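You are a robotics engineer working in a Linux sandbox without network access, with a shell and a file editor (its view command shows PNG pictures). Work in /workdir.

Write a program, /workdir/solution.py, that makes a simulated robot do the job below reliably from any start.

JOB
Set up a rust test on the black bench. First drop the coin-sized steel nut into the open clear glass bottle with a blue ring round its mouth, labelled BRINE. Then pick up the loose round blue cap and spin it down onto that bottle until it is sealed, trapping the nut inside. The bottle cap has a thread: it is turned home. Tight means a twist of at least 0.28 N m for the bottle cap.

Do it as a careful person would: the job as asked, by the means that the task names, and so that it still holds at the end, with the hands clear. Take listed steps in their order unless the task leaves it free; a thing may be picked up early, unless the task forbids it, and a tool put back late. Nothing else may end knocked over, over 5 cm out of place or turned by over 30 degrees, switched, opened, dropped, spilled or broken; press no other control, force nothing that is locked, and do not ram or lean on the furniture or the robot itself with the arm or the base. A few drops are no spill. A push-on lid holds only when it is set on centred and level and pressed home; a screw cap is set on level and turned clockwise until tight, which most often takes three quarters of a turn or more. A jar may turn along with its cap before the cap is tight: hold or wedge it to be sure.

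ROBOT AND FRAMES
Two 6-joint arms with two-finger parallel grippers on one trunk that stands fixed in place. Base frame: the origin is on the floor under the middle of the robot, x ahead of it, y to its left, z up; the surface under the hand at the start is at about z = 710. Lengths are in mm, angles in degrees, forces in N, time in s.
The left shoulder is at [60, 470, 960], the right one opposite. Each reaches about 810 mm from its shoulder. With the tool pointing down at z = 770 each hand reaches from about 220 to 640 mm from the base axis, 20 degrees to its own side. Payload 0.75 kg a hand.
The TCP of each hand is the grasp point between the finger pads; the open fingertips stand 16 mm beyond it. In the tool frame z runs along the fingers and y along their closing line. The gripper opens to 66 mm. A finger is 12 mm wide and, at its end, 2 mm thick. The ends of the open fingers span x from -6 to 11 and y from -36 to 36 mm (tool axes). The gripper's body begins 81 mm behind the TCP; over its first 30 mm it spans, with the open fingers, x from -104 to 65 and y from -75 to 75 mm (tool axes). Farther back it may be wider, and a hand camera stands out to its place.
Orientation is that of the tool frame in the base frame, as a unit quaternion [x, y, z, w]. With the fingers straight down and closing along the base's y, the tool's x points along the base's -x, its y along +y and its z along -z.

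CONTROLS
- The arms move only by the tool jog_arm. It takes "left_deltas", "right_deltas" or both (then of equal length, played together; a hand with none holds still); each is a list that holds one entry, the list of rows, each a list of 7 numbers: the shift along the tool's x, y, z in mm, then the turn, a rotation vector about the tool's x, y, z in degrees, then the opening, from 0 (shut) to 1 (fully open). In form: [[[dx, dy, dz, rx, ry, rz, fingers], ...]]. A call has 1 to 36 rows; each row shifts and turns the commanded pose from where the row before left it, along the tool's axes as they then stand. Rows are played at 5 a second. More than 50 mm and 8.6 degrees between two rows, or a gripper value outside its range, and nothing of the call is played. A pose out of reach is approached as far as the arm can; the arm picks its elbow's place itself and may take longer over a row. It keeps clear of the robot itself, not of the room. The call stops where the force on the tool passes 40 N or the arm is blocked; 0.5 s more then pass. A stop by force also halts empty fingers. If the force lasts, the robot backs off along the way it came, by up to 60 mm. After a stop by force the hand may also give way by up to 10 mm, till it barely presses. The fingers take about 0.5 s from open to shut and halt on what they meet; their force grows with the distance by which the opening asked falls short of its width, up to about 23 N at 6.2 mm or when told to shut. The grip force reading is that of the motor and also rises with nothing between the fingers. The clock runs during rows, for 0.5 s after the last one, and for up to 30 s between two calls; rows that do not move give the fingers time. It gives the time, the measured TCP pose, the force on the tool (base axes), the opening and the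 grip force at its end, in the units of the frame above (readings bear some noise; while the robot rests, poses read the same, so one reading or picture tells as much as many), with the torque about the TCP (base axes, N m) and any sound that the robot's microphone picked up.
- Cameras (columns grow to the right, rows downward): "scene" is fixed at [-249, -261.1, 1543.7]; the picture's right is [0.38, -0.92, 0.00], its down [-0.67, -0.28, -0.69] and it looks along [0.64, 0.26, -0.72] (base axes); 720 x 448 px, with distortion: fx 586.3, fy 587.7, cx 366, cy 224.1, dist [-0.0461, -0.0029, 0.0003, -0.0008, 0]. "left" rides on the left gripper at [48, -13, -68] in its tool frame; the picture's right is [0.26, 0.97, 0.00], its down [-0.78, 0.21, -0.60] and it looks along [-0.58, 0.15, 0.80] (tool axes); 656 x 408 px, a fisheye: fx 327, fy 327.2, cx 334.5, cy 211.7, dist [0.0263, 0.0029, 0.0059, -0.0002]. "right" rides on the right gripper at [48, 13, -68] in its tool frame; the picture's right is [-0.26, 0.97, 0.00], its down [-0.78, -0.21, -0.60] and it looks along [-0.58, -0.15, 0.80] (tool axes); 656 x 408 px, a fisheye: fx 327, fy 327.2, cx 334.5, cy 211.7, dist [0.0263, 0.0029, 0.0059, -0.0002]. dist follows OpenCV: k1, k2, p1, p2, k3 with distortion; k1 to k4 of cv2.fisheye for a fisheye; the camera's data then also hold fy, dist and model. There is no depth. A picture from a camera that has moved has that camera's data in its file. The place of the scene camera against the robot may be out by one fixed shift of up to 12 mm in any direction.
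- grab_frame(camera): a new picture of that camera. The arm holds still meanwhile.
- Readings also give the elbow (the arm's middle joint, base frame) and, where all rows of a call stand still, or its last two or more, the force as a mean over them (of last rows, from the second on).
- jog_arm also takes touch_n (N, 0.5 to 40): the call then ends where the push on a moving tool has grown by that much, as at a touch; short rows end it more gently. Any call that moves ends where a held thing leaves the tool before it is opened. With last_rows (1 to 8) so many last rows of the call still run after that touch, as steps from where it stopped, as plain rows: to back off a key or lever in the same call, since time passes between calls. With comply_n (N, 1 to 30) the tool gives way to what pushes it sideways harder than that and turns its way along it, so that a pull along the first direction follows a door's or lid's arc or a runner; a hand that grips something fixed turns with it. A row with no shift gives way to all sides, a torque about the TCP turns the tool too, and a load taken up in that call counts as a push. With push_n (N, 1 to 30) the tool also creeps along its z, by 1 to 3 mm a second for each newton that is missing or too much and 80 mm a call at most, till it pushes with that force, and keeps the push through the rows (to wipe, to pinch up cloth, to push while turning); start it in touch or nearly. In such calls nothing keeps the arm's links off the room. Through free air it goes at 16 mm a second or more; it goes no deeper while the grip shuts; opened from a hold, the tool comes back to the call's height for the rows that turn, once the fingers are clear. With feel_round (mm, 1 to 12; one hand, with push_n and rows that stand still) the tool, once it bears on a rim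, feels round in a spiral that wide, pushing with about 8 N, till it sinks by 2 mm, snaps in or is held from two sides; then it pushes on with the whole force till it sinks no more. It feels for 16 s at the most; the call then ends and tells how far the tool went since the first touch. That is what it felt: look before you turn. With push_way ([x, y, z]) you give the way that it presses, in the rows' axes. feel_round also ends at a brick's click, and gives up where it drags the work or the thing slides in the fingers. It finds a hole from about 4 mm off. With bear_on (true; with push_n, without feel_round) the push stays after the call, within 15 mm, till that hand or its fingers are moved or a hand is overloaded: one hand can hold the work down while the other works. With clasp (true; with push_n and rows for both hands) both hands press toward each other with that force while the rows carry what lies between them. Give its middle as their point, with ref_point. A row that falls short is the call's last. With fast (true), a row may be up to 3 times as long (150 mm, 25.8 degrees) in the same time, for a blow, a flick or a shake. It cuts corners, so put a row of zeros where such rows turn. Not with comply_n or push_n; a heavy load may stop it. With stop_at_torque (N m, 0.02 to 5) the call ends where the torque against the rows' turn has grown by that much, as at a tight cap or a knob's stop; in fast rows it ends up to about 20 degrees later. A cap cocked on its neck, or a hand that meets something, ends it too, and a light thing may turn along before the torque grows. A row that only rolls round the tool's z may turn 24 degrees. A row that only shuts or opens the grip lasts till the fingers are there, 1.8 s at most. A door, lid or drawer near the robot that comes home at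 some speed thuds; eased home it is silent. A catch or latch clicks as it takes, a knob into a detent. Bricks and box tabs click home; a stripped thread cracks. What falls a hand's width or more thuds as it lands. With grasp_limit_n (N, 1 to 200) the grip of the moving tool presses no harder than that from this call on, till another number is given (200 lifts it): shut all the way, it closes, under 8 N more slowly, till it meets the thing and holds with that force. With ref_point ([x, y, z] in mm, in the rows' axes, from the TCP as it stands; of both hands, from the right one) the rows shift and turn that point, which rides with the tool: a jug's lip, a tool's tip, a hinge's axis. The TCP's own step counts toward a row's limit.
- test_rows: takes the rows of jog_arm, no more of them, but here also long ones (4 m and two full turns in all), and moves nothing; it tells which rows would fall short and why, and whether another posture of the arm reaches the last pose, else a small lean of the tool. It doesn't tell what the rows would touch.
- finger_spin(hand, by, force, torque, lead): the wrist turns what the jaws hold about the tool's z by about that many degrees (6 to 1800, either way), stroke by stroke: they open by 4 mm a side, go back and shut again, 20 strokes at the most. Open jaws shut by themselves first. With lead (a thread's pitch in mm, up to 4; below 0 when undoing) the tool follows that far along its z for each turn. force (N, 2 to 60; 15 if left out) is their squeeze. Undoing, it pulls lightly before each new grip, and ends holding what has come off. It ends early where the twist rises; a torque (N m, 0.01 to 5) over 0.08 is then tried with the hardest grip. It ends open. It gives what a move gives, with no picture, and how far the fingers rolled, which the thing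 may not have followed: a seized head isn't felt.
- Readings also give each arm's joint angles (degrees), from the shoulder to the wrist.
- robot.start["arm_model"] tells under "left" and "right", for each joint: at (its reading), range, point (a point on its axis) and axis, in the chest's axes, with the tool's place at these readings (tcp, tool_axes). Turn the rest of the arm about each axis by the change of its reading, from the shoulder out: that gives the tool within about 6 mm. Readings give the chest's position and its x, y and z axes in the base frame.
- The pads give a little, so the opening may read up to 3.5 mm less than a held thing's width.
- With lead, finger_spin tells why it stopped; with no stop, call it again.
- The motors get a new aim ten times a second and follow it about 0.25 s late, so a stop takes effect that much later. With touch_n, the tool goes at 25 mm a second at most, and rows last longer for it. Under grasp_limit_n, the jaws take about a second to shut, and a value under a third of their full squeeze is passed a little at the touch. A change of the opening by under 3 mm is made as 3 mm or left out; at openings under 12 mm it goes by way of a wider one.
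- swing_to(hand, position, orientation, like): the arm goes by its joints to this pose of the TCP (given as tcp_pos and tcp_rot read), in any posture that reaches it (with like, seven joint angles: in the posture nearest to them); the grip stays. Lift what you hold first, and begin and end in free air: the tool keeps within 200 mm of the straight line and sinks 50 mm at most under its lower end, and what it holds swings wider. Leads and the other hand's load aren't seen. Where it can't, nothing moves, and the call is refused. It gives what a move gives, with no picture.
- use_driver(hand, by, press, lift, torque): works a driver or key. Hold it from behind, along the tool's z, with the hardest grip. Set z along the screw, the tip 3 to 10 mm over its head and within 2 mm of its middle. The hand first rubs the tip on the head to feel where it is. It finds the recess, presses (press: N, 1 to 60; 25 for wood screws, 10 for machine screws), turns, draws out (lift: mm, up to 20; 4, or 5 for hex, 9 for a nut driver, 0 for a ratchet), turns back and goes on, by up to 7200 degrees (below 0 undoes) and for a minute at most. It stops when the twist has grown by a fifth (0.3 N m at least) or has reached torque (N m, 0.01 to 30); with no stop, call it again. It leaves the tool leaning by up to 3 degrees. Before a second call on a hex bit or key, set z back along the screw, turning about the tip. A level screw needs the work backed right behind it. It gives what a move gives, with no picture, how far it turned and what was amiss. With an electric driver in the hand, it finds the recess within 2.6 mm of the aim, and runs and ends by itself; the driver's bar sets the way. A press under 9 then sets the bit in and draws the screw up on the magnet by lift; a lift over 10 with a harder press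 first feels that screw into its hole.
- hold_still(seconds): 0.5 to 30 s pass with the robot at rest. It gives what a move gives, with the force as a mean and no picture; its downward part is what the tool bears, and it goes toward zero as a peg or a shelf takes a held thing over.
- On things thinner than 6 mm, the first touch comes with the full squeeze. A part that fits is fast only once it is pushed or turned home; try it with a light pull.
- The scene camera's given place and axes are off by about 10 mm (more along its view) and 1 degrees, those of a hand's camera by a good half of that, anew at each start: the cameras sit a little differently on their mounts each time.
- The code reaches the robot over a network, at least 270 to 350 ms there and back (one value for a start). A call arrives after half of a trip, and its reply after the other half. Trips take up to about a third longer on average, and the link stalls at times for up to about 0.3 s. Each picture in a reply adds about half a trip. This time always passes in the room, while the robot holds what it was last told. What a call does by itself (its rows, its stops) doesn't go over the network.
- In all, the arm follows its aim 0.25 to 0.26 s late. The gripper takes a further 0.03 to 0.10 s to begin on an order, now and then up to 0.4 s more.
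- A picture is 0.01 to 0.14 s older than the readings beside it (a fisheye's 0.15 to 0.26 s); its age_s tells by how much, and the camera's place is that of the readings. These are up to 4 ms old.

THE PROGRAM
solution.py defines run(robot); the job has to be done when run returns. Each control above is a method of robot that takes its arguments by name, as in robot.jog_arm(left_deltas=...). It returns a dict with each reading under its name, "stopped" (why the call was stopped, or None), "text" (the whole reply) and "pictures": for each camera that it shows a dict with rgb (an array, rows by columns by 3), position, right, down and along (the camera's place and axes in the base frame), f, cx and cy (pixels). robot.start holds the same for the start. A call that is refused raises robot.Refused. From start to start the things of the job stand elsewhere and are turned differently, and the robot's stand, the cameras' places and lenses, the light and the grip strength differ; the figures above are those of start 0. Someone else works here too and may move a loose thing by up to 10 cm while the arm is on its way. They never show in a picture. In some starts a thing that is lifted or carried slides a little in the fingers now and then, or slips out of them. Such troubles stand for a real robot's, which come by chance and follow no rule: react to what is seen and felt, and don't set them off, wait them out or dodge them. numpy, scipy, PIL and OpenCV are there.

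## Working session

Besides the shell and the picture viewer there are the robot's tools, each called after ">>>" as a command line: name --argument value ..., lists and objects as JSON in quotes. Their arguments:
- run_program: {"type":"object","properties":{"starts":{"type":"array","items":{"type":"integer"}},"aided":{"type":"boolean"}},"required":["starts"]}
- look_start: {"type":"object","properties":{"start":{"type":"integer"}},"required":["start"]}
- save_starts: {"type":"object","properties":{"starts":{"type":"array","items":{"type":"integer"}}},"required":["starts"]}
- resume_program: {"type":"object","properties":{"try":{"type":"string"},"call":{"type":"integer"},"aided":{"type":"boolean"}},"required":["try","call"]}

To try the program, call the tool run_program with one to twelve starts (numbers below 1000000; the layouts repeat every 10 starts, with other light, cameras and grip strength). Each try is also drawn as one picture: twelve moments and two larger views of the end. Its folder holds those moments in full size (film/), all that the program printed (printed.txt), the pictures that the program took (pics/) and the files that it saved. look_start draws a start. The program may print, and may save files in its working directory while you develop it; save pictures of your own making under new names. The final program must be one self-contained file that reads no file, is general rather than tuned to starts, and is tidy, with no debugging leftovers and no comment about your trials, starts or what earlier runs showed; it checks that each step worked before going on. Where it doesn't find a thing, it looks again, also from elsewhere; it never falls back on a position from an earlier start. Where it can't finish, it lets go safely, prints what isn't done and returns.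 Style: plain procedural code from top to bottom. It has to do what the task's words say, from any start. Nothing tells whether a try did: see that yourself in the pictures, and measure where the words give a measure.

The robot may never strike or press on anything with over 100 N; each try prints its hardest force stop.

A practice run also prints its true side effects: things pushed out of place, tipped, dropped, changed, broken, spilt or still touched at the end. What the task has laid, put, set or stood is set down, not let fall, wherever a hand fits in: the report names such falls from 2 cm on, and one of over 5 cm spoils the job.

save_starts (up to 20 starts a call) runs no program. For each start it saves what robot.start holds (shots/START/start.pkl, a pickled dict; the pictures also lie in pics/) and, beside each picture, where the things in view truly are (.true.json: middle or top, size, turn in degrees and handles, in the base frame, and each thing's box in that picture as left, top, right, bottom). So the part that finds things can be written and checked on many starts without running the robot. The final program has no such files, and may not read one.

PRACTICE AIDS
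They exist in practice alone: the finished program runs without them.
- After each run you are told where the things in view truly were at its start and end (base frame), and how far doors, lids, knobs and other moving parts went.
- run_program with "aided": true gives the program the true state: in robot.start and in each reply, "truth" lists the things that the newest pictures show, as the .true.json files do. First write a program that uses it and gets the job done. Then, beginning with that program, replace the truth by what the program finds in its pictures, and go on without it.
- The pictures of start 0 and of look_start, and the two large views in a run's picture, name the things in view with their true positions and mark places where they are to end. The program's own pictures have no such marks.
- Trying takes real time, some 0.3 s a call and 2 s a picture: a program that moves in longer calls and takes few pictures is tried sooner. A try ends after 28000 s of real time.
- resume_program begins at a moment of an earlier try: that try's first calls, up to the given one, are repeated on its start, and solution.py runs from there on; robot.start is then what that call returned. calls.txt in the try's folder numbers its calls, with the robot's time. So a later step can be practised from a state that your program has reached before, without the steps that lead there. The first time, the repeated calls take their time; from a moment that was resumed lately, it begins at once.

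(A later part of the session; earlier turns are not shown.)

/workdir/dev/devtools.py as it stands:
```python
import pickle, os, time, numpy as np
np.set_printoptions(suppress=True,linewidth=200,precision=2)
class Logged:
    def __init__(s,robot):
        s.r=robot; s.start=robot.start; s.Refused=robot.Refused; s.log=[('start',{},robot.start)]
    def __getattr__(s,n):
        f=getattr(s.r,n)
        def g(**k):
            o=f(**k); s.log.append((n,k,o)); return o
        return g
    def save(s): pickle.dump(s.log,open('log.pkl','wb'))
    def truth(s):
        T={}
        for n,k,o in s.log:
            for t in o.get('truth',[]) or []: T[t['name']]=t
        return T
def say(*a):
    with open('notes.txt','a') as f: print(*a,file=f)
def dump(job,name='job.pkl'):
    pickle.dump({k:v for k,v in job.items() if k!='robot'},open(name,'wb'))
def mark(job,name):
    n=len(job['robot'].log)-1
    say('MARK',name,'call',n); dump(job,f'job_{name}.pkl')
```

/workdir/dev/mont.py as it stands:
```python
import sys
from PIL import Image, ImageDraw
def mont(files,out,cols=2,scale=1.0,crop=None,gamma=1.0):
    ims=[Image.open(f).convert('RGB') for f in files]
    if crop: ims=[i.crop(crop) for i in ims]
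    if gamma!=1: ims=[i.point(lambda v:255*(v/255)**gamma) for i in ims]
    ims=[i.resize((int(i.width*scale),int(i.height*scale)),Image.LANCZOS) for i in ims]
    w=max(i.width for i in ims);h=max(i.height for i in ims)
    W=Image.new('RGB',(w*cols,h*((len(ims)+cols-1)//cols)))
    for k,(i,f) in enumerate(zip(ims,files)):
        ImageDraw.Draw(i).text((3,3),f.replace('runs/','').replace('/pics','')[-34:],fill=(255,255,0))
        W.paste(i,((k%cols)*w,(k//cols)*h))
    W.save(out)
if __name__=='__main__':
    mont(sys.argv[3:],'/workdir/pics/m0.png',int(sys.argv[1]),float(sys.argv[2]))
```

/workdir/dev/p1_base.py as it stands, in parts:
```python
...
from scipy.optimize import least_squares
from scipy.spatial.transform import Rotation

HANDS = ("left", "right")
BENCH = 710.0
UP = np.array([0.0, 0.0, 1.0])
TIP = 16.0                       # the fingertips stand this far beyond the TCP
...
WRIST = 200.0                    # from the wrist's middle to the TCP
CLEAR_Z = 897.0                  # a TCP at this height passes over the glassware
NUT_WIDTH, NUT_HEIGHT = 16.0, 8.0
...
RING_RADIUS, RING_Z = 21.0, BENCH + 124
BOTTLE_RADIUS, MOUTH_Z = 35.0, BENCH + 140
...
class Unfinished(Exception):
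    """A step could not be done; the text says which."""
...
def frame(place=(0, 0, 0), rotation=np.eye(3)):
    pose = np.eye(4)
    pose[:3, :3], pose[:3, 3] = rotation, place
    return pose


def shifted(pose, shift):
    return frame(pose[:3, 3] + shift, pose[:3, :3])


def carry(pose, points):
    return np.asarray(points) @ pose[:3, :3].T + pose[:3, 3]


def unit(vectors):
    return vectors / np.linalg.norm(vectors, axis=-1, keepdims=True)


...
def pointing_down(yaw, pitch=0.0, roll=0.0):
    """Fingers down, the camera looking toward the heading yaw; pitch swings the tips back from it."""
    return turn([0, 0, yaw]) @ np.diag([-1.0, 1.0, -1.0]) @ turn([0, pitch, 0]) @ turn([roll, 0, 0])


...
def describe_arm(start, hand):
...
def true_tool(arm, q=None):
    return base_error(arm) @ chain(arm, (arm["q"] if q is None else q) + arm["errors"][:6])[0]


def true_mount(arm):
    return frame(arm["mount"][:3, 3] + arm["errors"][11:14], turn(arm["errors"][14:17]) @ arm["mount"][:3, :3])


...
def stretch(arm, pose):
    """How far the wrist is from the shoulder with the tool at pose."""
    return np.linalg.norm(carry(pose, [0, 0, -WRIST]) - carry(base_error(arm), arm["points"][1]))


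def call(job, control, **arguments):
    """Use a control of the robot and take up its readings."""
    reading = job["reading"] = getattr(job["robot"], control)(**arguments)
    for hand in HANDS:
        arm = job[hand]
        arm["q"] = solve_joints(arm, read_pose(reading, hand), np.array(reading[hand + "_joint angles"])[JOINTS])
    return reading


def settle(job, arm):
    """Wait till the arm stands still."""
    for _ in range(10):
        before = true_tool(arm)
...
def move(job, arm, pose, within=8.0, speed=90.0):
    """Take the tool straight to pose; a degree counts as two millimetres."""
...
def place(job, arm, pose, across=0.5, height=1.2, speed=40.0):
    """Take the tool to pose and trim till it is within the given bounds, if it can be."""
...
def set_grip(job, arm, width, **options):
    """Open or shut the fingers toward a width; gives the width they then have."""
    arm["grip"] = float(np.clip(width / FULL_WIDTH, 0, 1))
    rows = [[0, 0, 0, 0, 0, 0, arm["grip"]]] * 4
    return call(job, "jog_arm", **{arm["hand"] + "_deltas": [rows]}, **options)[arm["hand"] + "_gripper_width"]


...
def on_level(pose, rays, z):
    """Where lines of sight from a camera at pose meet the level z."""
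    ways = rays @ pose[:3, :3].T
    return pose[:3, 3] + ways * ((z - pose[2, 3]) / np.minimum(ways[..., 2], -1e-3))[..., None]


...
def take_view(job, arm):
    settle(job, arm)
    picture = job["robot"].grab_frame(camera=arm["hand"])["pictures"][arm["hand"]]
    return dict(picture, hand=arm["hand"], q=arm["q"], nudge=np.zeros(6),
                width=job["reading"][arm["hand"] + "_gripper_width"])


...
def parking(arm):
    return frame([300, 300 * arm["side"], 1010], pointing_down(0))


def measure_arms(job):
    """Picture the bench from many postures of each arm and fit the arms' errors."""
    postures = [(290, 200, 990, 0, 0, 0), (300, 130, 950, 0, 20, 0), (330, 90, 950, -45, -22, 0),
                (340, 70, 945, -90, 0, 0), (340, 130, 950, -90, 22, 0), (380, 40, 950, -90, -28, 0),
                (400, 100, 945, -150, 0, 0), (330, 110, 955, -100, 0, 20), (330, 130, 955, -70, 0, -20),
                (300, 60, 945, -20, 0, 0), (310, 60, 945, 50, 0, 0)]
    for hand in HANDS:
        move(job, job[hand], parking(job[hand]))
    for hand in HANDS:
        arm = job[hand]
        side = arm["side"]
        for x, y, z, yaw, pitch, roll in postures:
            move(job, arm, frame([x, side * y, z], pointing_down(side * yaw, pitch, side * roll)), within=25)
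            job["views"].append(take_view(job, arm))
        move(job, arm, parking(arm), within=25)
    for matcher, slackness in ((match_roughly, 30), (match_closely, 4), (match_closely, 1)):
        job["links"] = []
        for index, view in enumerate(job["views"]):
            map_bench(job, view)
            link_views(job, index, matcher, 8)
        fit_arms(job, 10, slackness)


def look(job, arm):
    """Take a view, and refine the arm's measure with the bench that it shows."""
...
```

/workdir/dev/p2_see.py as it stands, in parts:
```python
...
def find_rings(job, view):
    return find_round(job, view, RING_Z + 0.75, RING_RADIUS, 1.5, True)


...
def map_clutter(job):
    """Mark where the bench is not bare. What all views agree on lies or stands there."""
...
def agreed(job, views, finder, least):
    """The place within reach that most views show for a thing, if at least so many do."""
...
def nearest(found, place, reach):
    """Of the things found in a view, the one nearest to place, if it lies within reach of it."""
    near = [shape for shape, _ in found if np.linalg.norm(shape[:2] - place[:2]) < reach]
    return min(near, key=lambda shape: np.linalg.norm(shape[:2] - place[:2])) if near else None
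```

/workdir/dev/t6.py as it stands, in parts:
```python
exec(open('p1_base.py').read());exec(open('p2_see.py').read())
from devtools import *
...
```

>>> run_program --starts '[1]' --aided true

```text
start 1: the program crashed; ended at 185 s after 85 calls; force stops 0; side effects: none; picture: runs/007_start1/film.png
truly, at the start (base frame, mm): nut middle [317.0, -183.0, 714.0], turned 170.0 degrees; lab bottle middle [257.0, -18.0, 780.0], turned 13.0 degrees; conical flask middle [530.0, -70.0, 782.0], turned -90.0 degrees; bottle cap middle [300.0, 120.0, 718.0], turned -90.0 degrees; petri dish middle [500.0, -190.0, 717.0], turned -90.0 degrees; stirrer plate stir dial middle [573.0, 55.0, 760.0], turned to 0.0 degrees (shut 0.0, open 180.0); marker cap middle [476.0, 96.0, 718.0], turned -176.0 degrees; pad of report forms middle [490.0, -340.0, 714.0], turned -85.0 degrees; marker pen middle [471.0, 147.0, 719.0], turned -176.0 degrees; measuring cylinder middle [700.0, -90.0, 835.0], turned -90.0 degrees
truly, at the end (base frame, mm): nut middle [268.0, -145.0, 714.0], turned 171.0 degrees; lab bottle middle [257.0, -18.0, 780.0], turned 13.0 degrees; petri dish middle [500.0, -190.0, 717.0], turned -90.0 degrees; pad of report forms middle [490.0, -340.0, 714.0], turned -85.0 degrees; conical flask middle [530.0, -70.0, 782.0], turned -90.0 degrees; bottle cap middle [300.0, 120.0, 718.0], turned -90.0 degrees; marker cap middle [476.0, 96.0, 718.0], turned -176.0 degrees; medium lab beaker middle [510.0, 360.0, 757.0], turned -80.0 degrees; stirrer plate stir dial middle [573.0, 55.0, 760.0], turned to 0.0 degrees (shut 0.0, open 180.0); lab balance tare button middle [641.0, -350.0, 771.0], slid to -0.0 (shut 0.0, open 2.0); marker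 pen middle [471.0, 147.0, 719.0], turned -176.0 degrees; small lab beaker middle [561.0, 271.0, 748.0], turned -120.0 degrees; first strip end middle [470.0, 454.0, 711.0], turned to 0.0 degrees (shut 0.0, open 90.0); blue bottle cap middle [660.0, 400.0, 878.0], turned -90.0 degrees; measuring cylinder middle [700.0, -90.0, 835.0], turned -90.0 degrees; second strip end middle [501.0, 469.0, 711.0], turned to 0.0 degrees (shut 0.0, open 90.0)
truly, parts that move: stirrer plate stir dial turns from 0 (shut) to 180 (open) degrees: 0 at the start, 0 to 0 on the way, 0 at the end; first strip end turns from 0 (shut) to 90 (open) degrees: 0 at the start, 0 to 0 on the way, 0 at the end; second strip end turns from 0 (shut) to 90 (open) degrees: 0 at the start, 0 to 0 on the way, 0 at the end; stirrer plate heat dial turns from 270 (shut) to 0 (open) degrees: 270 at the start, 270 to 270 on the way, 270 at the end; third strip end turns from 0 (shut) to 90 (open) degrees: 0 at the start, 0 to 0 on the way, 0 at the end; lab balance tare button slides from 0 (shut) to 2 (open) mm: -0 at the start, -0 to -0 on the way, -0 at the end
Traceback (most recent call last):
  File "solution.py", line 34, in run
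    pick(job,arm,nut,find_nuts,R,BENCH+TIP+1.5)
    ~~~~^^^^^^^^^^^^^^^^^^^^^^^^^^^^^^^^^^^^^^^
  File "solution.py", line 14, in pick
    place(job,arm,frame([*thing[:2],z+10],R),1,2)
                          ~~~~~^^^^
TypeError: 'NoneType' object is not subscriptable
```

```bash
cd /workdir; d=$(ls -d runs/* | tail -1); cat $d/notes.txt; cd $d/pics; python3 /workdir/dev/mont.py 3 0.75 $(ls *.png | tail -16 | sed -n '2,10p;13p;15,16p')
```

```text
left [-0.98  0.41 -0.33  2.47  0.37 -2.65  2.16  0.72 -0.73 -0.46 -0.05 -0.89 -1.64 -3.73 -0.15 -0.14  0.1 ]
right [ 0.27 -0.3   0.22 -0.36 -2.4  -0.38 -2.16 -0.72 -0.53 -0.08  0.03 -1.74  2.58 -2.56  0.31  0.46 -0.05]
MARK cal call 75
[ 321.35 -183.13  718.     -9.42] [303.54 119.3  726.     0.    -0.    20.98  13.71] [261.08 -18.68 834.75  -0.    -0.    20.32   1.4 ]
seen [ 321.39 -183.25  718.     -9.99]
seen None
```

View /workdir/pics/m0.png

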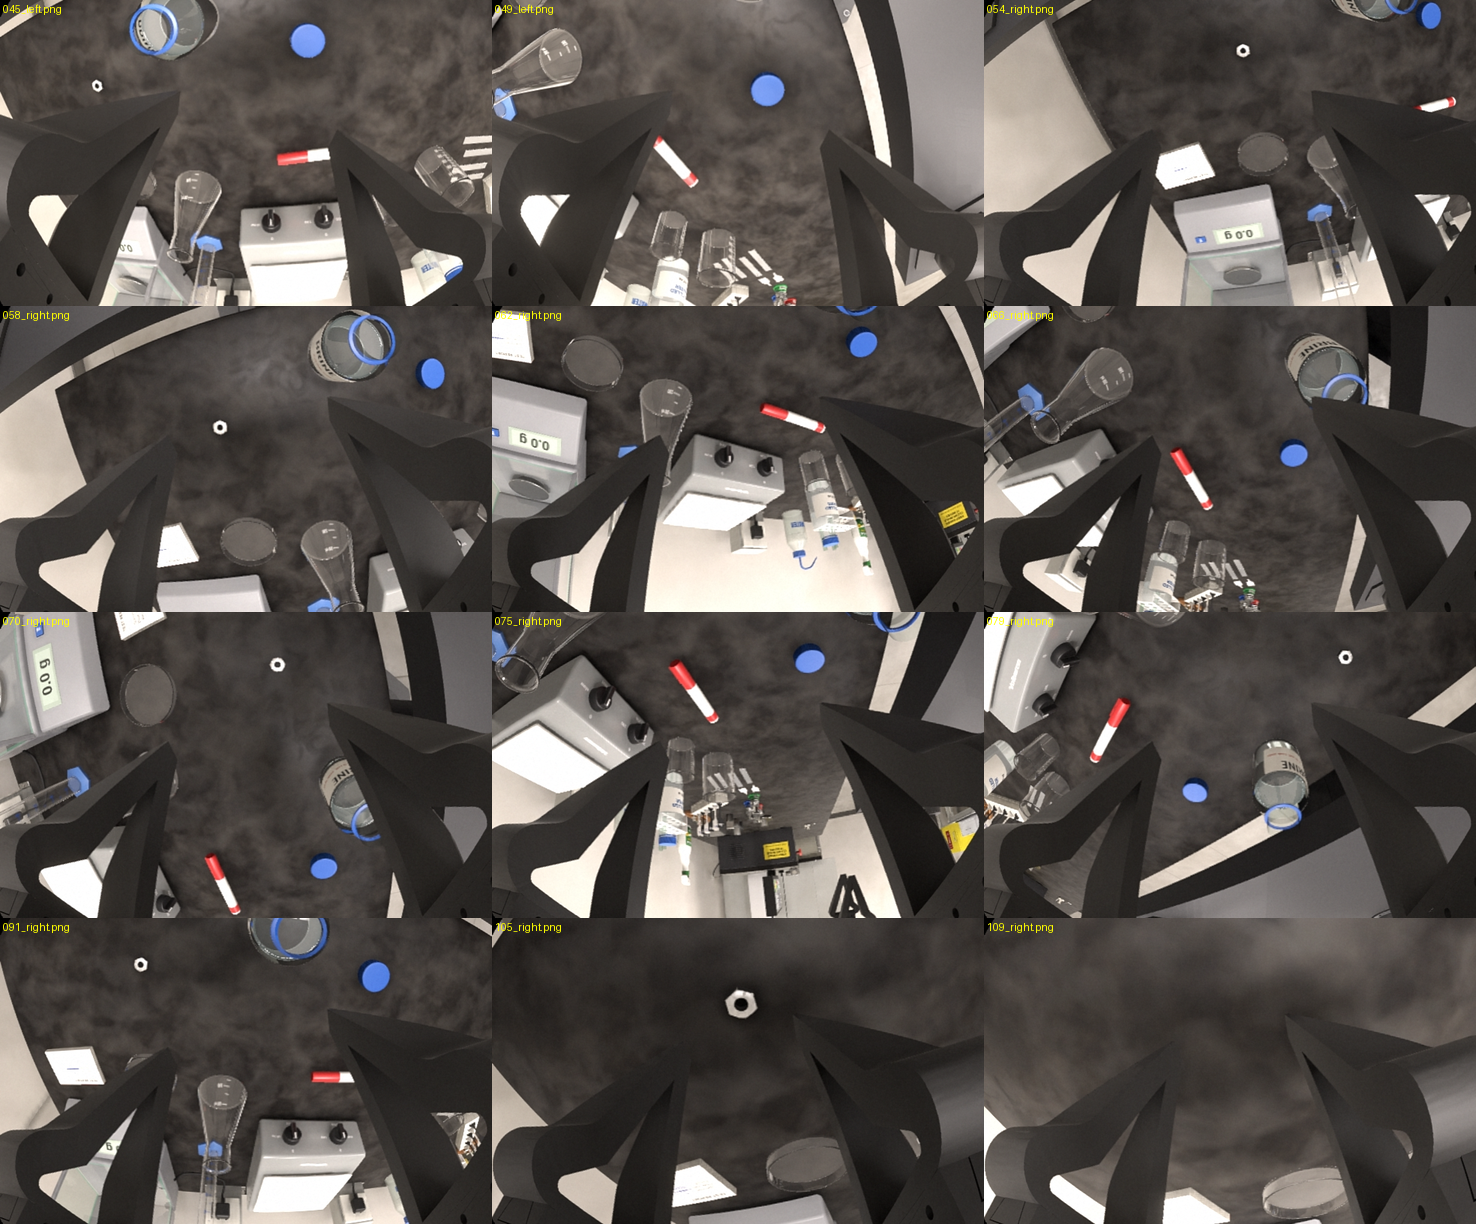

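```bash
cd /workdir/dev; python3 - <<'EOF'
s=open('p1_base.py').read()
a=s.index("    postures = [(290");b=s.index("    for matcher, slackness in")
s=s[:a]+'''    for hand in HANDS:
        move(job, job[hand], parking(job[hand]), within=25)
    for hand in HANDS:
        arm = job[hand]
        for pose in outlooks(arm):
            move(job, arm, pose, within=25)
            job["views"].append(take_view(job, arm))
        move(job, arm, parking(arm), within=25)
'''+s[b:]
s=s.replace('''def measure_arms(job):''','''def outlooks(arm):
    """Poses high over the bench from which the hand's camera sees all of it, in many postures."""
    side = arm["side"]
    return [frame([x, side * y, z], pointing_down(side * yaw, pitch, side * roll)) for x, y, z, yaw, pitch, roll in (
        (310, 260, 970, 0, 18, 0), (400, 250, 955, -90, 10, 0), (300, 130, 950, 0, 20, 0), (310, 110, 950, 60, 0, 0),
        (290, 50, 945, 0, 5, 0), (330, 90, 950, -45, -20, 0), (330, 130, 955, -70, 0, -20),
        (340, 130, 950, -90, 22, 0), (380, 40, 950, -90, -25, 0), (330, 110, 955, -100, 0, 20),
        (400, 100, 945, -150, 0, 0), (310, 60, 945, -90, 0, 0))]


def measure_arms(job):''')
open('p1_base.py','w').write(s)
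EOF
cat > p3_act.py <<'EOF'


# ---------------------------------------------------------------- getting about

FINDERS = {"nut": find_nuts, "cap": find_caps, "bottle": find_rings}


def rise(job, arm):
    """Lift the hand straight up, clear of the glassware."""
    now = true_tool(arm)
    if now[2, 3] < CLEAR_Z - 8:
        move(job, arm, shifted(now, UP * min(30, CLEAR_Z - now[2, 3])), speed=50)
        move(job, arm, shifted(now, UP * (CLEAR_Z - now[2, 3])))


def park(job, arm):
    rise(job, arm)
    move(job, arm, parking(arm), within=25)


def go_over(job, arm, pose):
    """Bring the hand over pose at a clear height, with the other hand out of the way."""
    park(job, job[HANDS[arm["hand"] == "left"]])
    rise(job, arm)
    move(job, arm, shifted(pose, UP * max(0.0, CLEAR_Z - pose[2, 3])), within=6)


def search(job, arm, name):
    """Look for a thing from the outlooks, first from those that face its last known place."""
    for looker in (arm, job[HANDS[arm["hand"] == "left"]]):
        last = job[name] if job[name] is not None else np.array([350.0, 0.0, BENCH])

        def aside(pose):
            middle = on_level(pose @ true_mount(looker), unit(np.array([0, -0.3, 1])), last[2])
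            return np.linalg.norm(middle[:2] - last[:2])

        for pose in sorted(outlooks(looker), key=aside)[:8]:
            go_over(job, looker, pose)
            found = agreed(job, [look(job, looker)], FINDERS[name], 1)
            if found is not None:
                job[name] = found
                return
    raise Unfinished("the %s is nowhere to be seen" % name)


# ---------------------------------------------------------------- choosing how to hold the hand

def box_points(x, y, z):
    return np.array(np.meshgrid(np.linspace(*x, 9), np.linspace(*y, 9), z)).reshape(3, -1).T


HAND_POINTS = np.r_[box_points((-104, 65), (-40, 40), (-81, -111)), box_points((-45, 45), (-75, 75), (-81, -111)),
                    box_points((40, 65), (-25, 25), (-58,)), box_points((-24, 24), (-70, 70), (-55,)),
                    box_points((-16, 16), (-50, 50), (-25,)), box_points((-6, 11), (-36, 36), (TIP,))]


def gap_to_bottle(job, points):
    radius = np.interp(points[:, 2], [MOUTH_Z - 40, RING_Z], [BOTTLE_RADIUS, RING_RADIUS])
    aside = np.linalg.norm(points[:, :2] - job["bottle"][:2], axis=1) - radius
    return np.where(points[:, 2] > MOUTH_Z, np.hypot(np.maximum(aside, 0), points[:, 2] - MOUTH_Z), aside).min()


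def gap_to_clutter(job, points):
    """The hand's distance from the other things on the bench, all taken to be as tall as the bottle."""
    clutter = job["clutter"]
    points = points[(points[:, 2] < MOUTH_Z + 15) & (points[:, 2] > BENCH + 25)]
    return cKDTree(clutter).query(points[:, :2])[0].min() if len(points) and len(clutter) else 100.0


def awkwardness(job, arm, pose, beside_bottle):
    """The cost of working at pose and coming down to it from above; infinite where that can't be done."""
    reach = max(stretch(arm, pose), stretch(arm, shifted(pose, UP * max(10.0, CLEAR_Z - pose[2, 3]))))
    roll = arm["side"] * (heading(pose[:3, :3]) - bearing(arm, carry(pose, [0, 0, -WRIST])))
    roll = (roll + 180) % 360 - 180
    points = carry(pose, HAND_POINTS)
    gap = gap_to_bottle(job, points) if beside_bottle else 100.0
    if reach > LONGEST_STRETCH or abs(roll) > 160 or gap < 4 or points[points[:, 2].argsort()[-1:]][0, 2] < BENCH:
        return np.inf
    lean = np.degrees(np.arccos(np.clip(-pose[2, 2], -1, 1)))
    return (0.6 * lean + 0.05 * abs(roll) + max(0, reach - EASY_STRETCH)
            + 2 * max(0, 25 - gap) + max(0, 25 - gap_to_clutter(job, points)))


def heading(rotation):
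    return np.degrees(np.arctan2(-rotation[0, 1], rotation[1, 1]))


def bearing(arm, point):
    x, y = point[:2] - arm["points"][1][:2]
    return np.degrees(np.arctan2(y, x))


def pinch_pose(middle, yaw, pitch, gap):
    """The pose that has a thing lying on the bench between the fingertips, which stay gap over the bench."""
    rotation = pointing_down(yaw, pitch)
    tips = np.r_[middle[:2], BENCH + gap + 6 * abs(np.sin(np.radians(pitch)))]
    tips -= rotation[:, 2] * (tips[2] - (BENCH + middle[2]) / 2) / rotation[2, 2] * [1, 1, 0] * -1
    return frame(tips - TIP * rotation[:, 2], rotation)


def best_pinch(job, arm, name, yaws, pitches):
    """The least awkward way for a hand to pinch a thing: its cost, heading and pitch."""
    return min((awkwardness(job, arm, pinch_pose(job[name], yaw, pitch, 2), True), yaw, pitch)
               for yaw in yaws for pitch in pitches)


def pick_up(job, arm, name, yaw, pitch, width):
    """Come down on a thing, looking on the way, and pinch it. Tells whether it is in the hand."""
    go_over(job, arm, pinch_pose(job[name], yaw, pitch, 2))
    set_grip(job, arm, width + 24)
    for height in (70, 25, 0):
        pose = pinch_pose(job[name], yaw, pitch, 1.5)
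        if height:
            place(job, arm, shifted(pose, UP * height), 1.5, 3, 70)
        else:
            place(job, arm, shifted(pose, UP * 9), 1.0, 2)
            place(job, arm, pose, 0.5, 0.8, 20)
        seen = nearest(FINDERS[name](job, look(job, arm)), job[name], 150)
        if seen is None:
            search(job, arm, name)
            return False
        shift, job[name] = np.linalg.norm(seen[:2] - job[name][:2]), seen
        if shift > (6 if height else 2.5):
            return False
    held = set_grip(job, arm, 0)
    if not width - 5 < held < width + 4:
        set_grip(job, arm, width + 24)
        return False
    return True
EOF
python3 - <<'EOF'
s=open('/workdir/dev/p1_base.py').read()
s=s.replace("from scipy.spatial.transform","from scipy.spatial import cKDTree\nfrom scipy.spatial.transform")
s=s.replace("CLEAR_Z = 897.0 ","EASY_STRETCH, LONGEST_STRETCH = 560.0, 592.0     # from the shoulder to the wrist\nCLEAR_Z = 897.0 ",1)
open('/workdir/dev/p1_base.py','w').write(s)
s=open('/workdir/dev/p3_act.py').read()
s=s.replace("""    tips -= rotation[:, 2] * (tips[2] - (BENCH + middle[2]) / 2) / rotation[2, 2] * [1, 1, 0] * -1
""","""    tips[:2] += rotation[:2, 2] / rotation[2, 2] * (tips[2] - (BENCH + middle[2]) / 2)
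""").replace(" or points[points[:, 2].argsort()[-1:]][0, 2] < BENCH:"," or points[HAND_POINTS[:, 2] < 0, 2].min() < BENCH + 10:")
open('/workdir/dev/p3_act.py','w').write(s)
EOF
cat > head.py <<'EOF'
import sys; sys.path.insert(0,'/workdir/dev')
for _f in ('p1_base','p2_see','p3_act'): exec(compile(open(f'/workdir/dev/{_f}.py').read(),_f,'exec'))
from devtools import *
def resume(robot,path):
    job=pickle.load(open('/workdir/runs/'+path,'rb')); job['robot']=robot
    call(job,'hold_still',seconds=0.5)
    return job
def begin(robot):
    job={"robot":robot,"reading":robot.start,"views":[],"links":[]}
    for h in HANDS: job[h]=describe_arm(robot.start,h)
    measure_arms(job); map_clutter(job)
    for h in HANDS: say(h,job[h]['errors'])
    for n,f in FINDERS.items():
        job[n]=agreed(job,job['views'],f,3); say(n,job[n])
    for n,r in (('nut',20),('cap',35),('bottle',70)): job['clutter']=job['clutter'][np.linalg.norm(job['clutter']-job[n][:2],axis=1)>r]
    mark(job,'cal')
    return job
EOF
cat > /workdir/solution.py <<'EOF'
exec(open('/workdir/dev/head.py').read())
def run(robot):
    robot=Logged(robot)
    try:
        job=begin(robot)
        arm=job['right']
        for i in range(4):
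            c,yaw,pitch=best_pinch(job,arm,'nut',job['nut'][3]+60*np.arange(6),(0,-12,12,-24,24)); say('nut plan',c,yaw,pitch)
            if pick_up(job,arm,'nut',yaw,pitch,16):break
        say(job['reading']['right_gripper_width'],true_tool(arm)[:3,3],job['nut'])
        look(job,arm)
        R=pointing_down(60)
        go_over(job,arm,frame([*job['bottle'][:2],CLEAR_Z],R))
        ring=nearest(find_rings(job,look(job,arm)),job['bottle'],120);say('ring',ring)
        place(job,arm,frame([*ring[:2],MOUTH_Z+TIP+4],R))
        look(job,arm)
        say(set_grip(job,arm,26),job['reading']['text'][-200:])
        rise(job,arm);set_grip(job,arm,66)
        look(job,arm)
        move(job,arm,frame([*(ring[:2]+[10,20]),CLEAR_Z+20],pointing_down(60,20)));look(job,arm)
        arm=job['left']
        for i in range(4):
            c,yaw,pitch=best_pinch(job,arm,'cap',range(0,360,15),(0,)); say('cap plan',c,yaw,pitch)
            if pick_up(job,arm,'cap',yaw,pitch,42):break
        say(job['reading']['left_gripper_width'],true_tool(arm)[:3,3],job['cap'])
        look(job,arm)
        go_over(job,arm,frame([*job['bottle'][:2],CLEAR_Z],pointing_down(0)))
        ring=nearest(find_rings(job,look(job,arm)),job['bottle'],120);say('ring',ring)
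        if ring is not None: job['bottle']=ring
        mark(job,'hover')
    finally: robot.save()
EOF
```

```text
(no output)
```

>>> run_program --starts '[1]' --aided true

```text
start 1: the program ran to its end; ended at 329 s after 156 calls; force stops 0; side effects: reagent/cap is still touched; picture: runs/008_start1/film.png
truly, at the start (base frame, mm): nut middle [317.0, -183.0, 714.0], turned 170.0 degrees; lab bottle middle [257.0, -18.0, 780.0], turned 13.0 degrees; conical flask middle [530.0, -70.0, 782.0], turned -90.0 degrees; bottle cap middle [300.0, 120.0, 718.0], turned -90.0 degrees; petri dish middle [500.0, -190.0, 717.0], turned -90.0 degrees; stirrer plate stir dial middle [573.0, 55.0, 760.0], turned to 0.0 degrees (shut 0.0, open 180.0); marker cap middle [476.0, 96.0, 718.0], turned -176.0 degrees; pad of report forms middle [490.0, -340.0, 714.0], turned -85.0 degrees; marker pen middle [471.0, 147.0, 719.0], turned -176.0 degrees; measuring cylinder middle [700.0, -90.0, 835.0], turned -90.0 degrees
truly, at the end (base frame, mm): lab bottle middle [257.0, -18.0, 780.0], turned 13.0 degrees; bottle cap middle [258.0, -19.0, 887.0], turned -26.0 degrees; marker cap middle [476.0, 96.0, 718.0], turned -176.0 degrees; conical flask middle [530.0, -70.0, 782.0], turned -90.0 degrees; marker pen middle [471.0, 147.0, 719.0], turned -176.0 degrees; petri dish middle [500.0, -190.0, 717.0], turned -90.0 degrees; stirrer plate stir dial middle [573.0, 55.0, 760.0], turned to 0.0 degrees (shut 0.0, open 180.0); pad of report forms middle [490.0, -340.0, 714.0], turned -85.0 degrees; stirrer plate heat dial middle [573.0, 145.0, 760.0], turned to 270.0 degrees (shut 270.0, open 0.0); lab balance tare button middle [641.0, -350.0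, 771.0], slid to -0.0 (shut 0.0, open 2.0); small lab beaker middle [561.0, 271.0, 748.0], turned -120.0 degrees
truly, parts that move: stirrer plate stir dial turns from 0 (shut) to 180 (open) degrees: 0 at the start, 0 to 0 on the way, 0 at the end; first strip end turns from 0 (shut) to 90 (open) degrees: 0 at the start, 0 to 0 on the way, 0 at the end; second strip end turns from 0 (shut) to 90 (open) degrees: 0 at the start, 0 to 0 on the way, 0 at the end; stirrer plate heat dial turns from 270 (shut) to 0 (open) degrees: 270 at the start, 270 to 270 on the way, 270 at the end; third strip end turns from 0 (shut) to 90 (open) degrees: 0 at the start, 0 to 0 on the way, 0 at the end; lab balance tare button slides from 0 (shut) to 2 (open) mm: -0 at the start, -0 to -0 on the way, -0 at the end; lab balance side door slides from 0 (shut) to 108 (open) mm: 0 at the start, 0 to 0 on the way, 0 at the end
```

```bash
cd /workdir; d=$(ls -d runs/* | tail -1); cat $d/notes.txt; cd $d/pics; python3 /workdir/dev/mont.py 3 0.75 $(ls *.png | tail -11 | sed -n '1,6p;9,11p')
```

```text
left [-1.    0.1  -0.23  2.47  0.36 -2.66  2.18  0.11 -0.9  -0.24  0.09 -0.8  -1.39 -4.   -0.1  -0.17  0.1 ]
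right [ 0.26 -0.41  0.33 -0.43 -2.37 -0.38 -2.18 -0.11 -2.17  0.04  0.04 -1.74  2.51 -2.58  0.3   0.44 -0.05]
nut [ 321.39 -182.95  718.    -10.44]
cap [303.56 119.33 726.    -0.     0.    20.95  13.61]
bottle [261.01 -18.7  834.75  -0.    -0.    20.71   1.44]
MARK cal call 86
nut plan 0.09449955598308862 49.55789922855136 0
15.0 [ 321.37 -183.48  726.94] [ 321.07 -183.19  718.     -7.53]
ring [260.46 -18.94 834.75   0.     0.    20.61   1.49]
26.2 right_elbow: [149.0, -271.9, 1175.1]
right joints allow a turn about the tool's z of: [170.0, -180.0]
chest position: [-0.1, 0.0, 960.2]
chest axes: [[1.0, 0.0, 0.0], [0.0, 1.0, 0.0], [0.0, 0.0, 1.0]]
cap plan 21.64905688297239 300 0
39.9 [303.5  118.84 727.29] [303.37 119.64 726.    -0.    -0.    20.81  14.07]
ring None
MARK hover call 156
```

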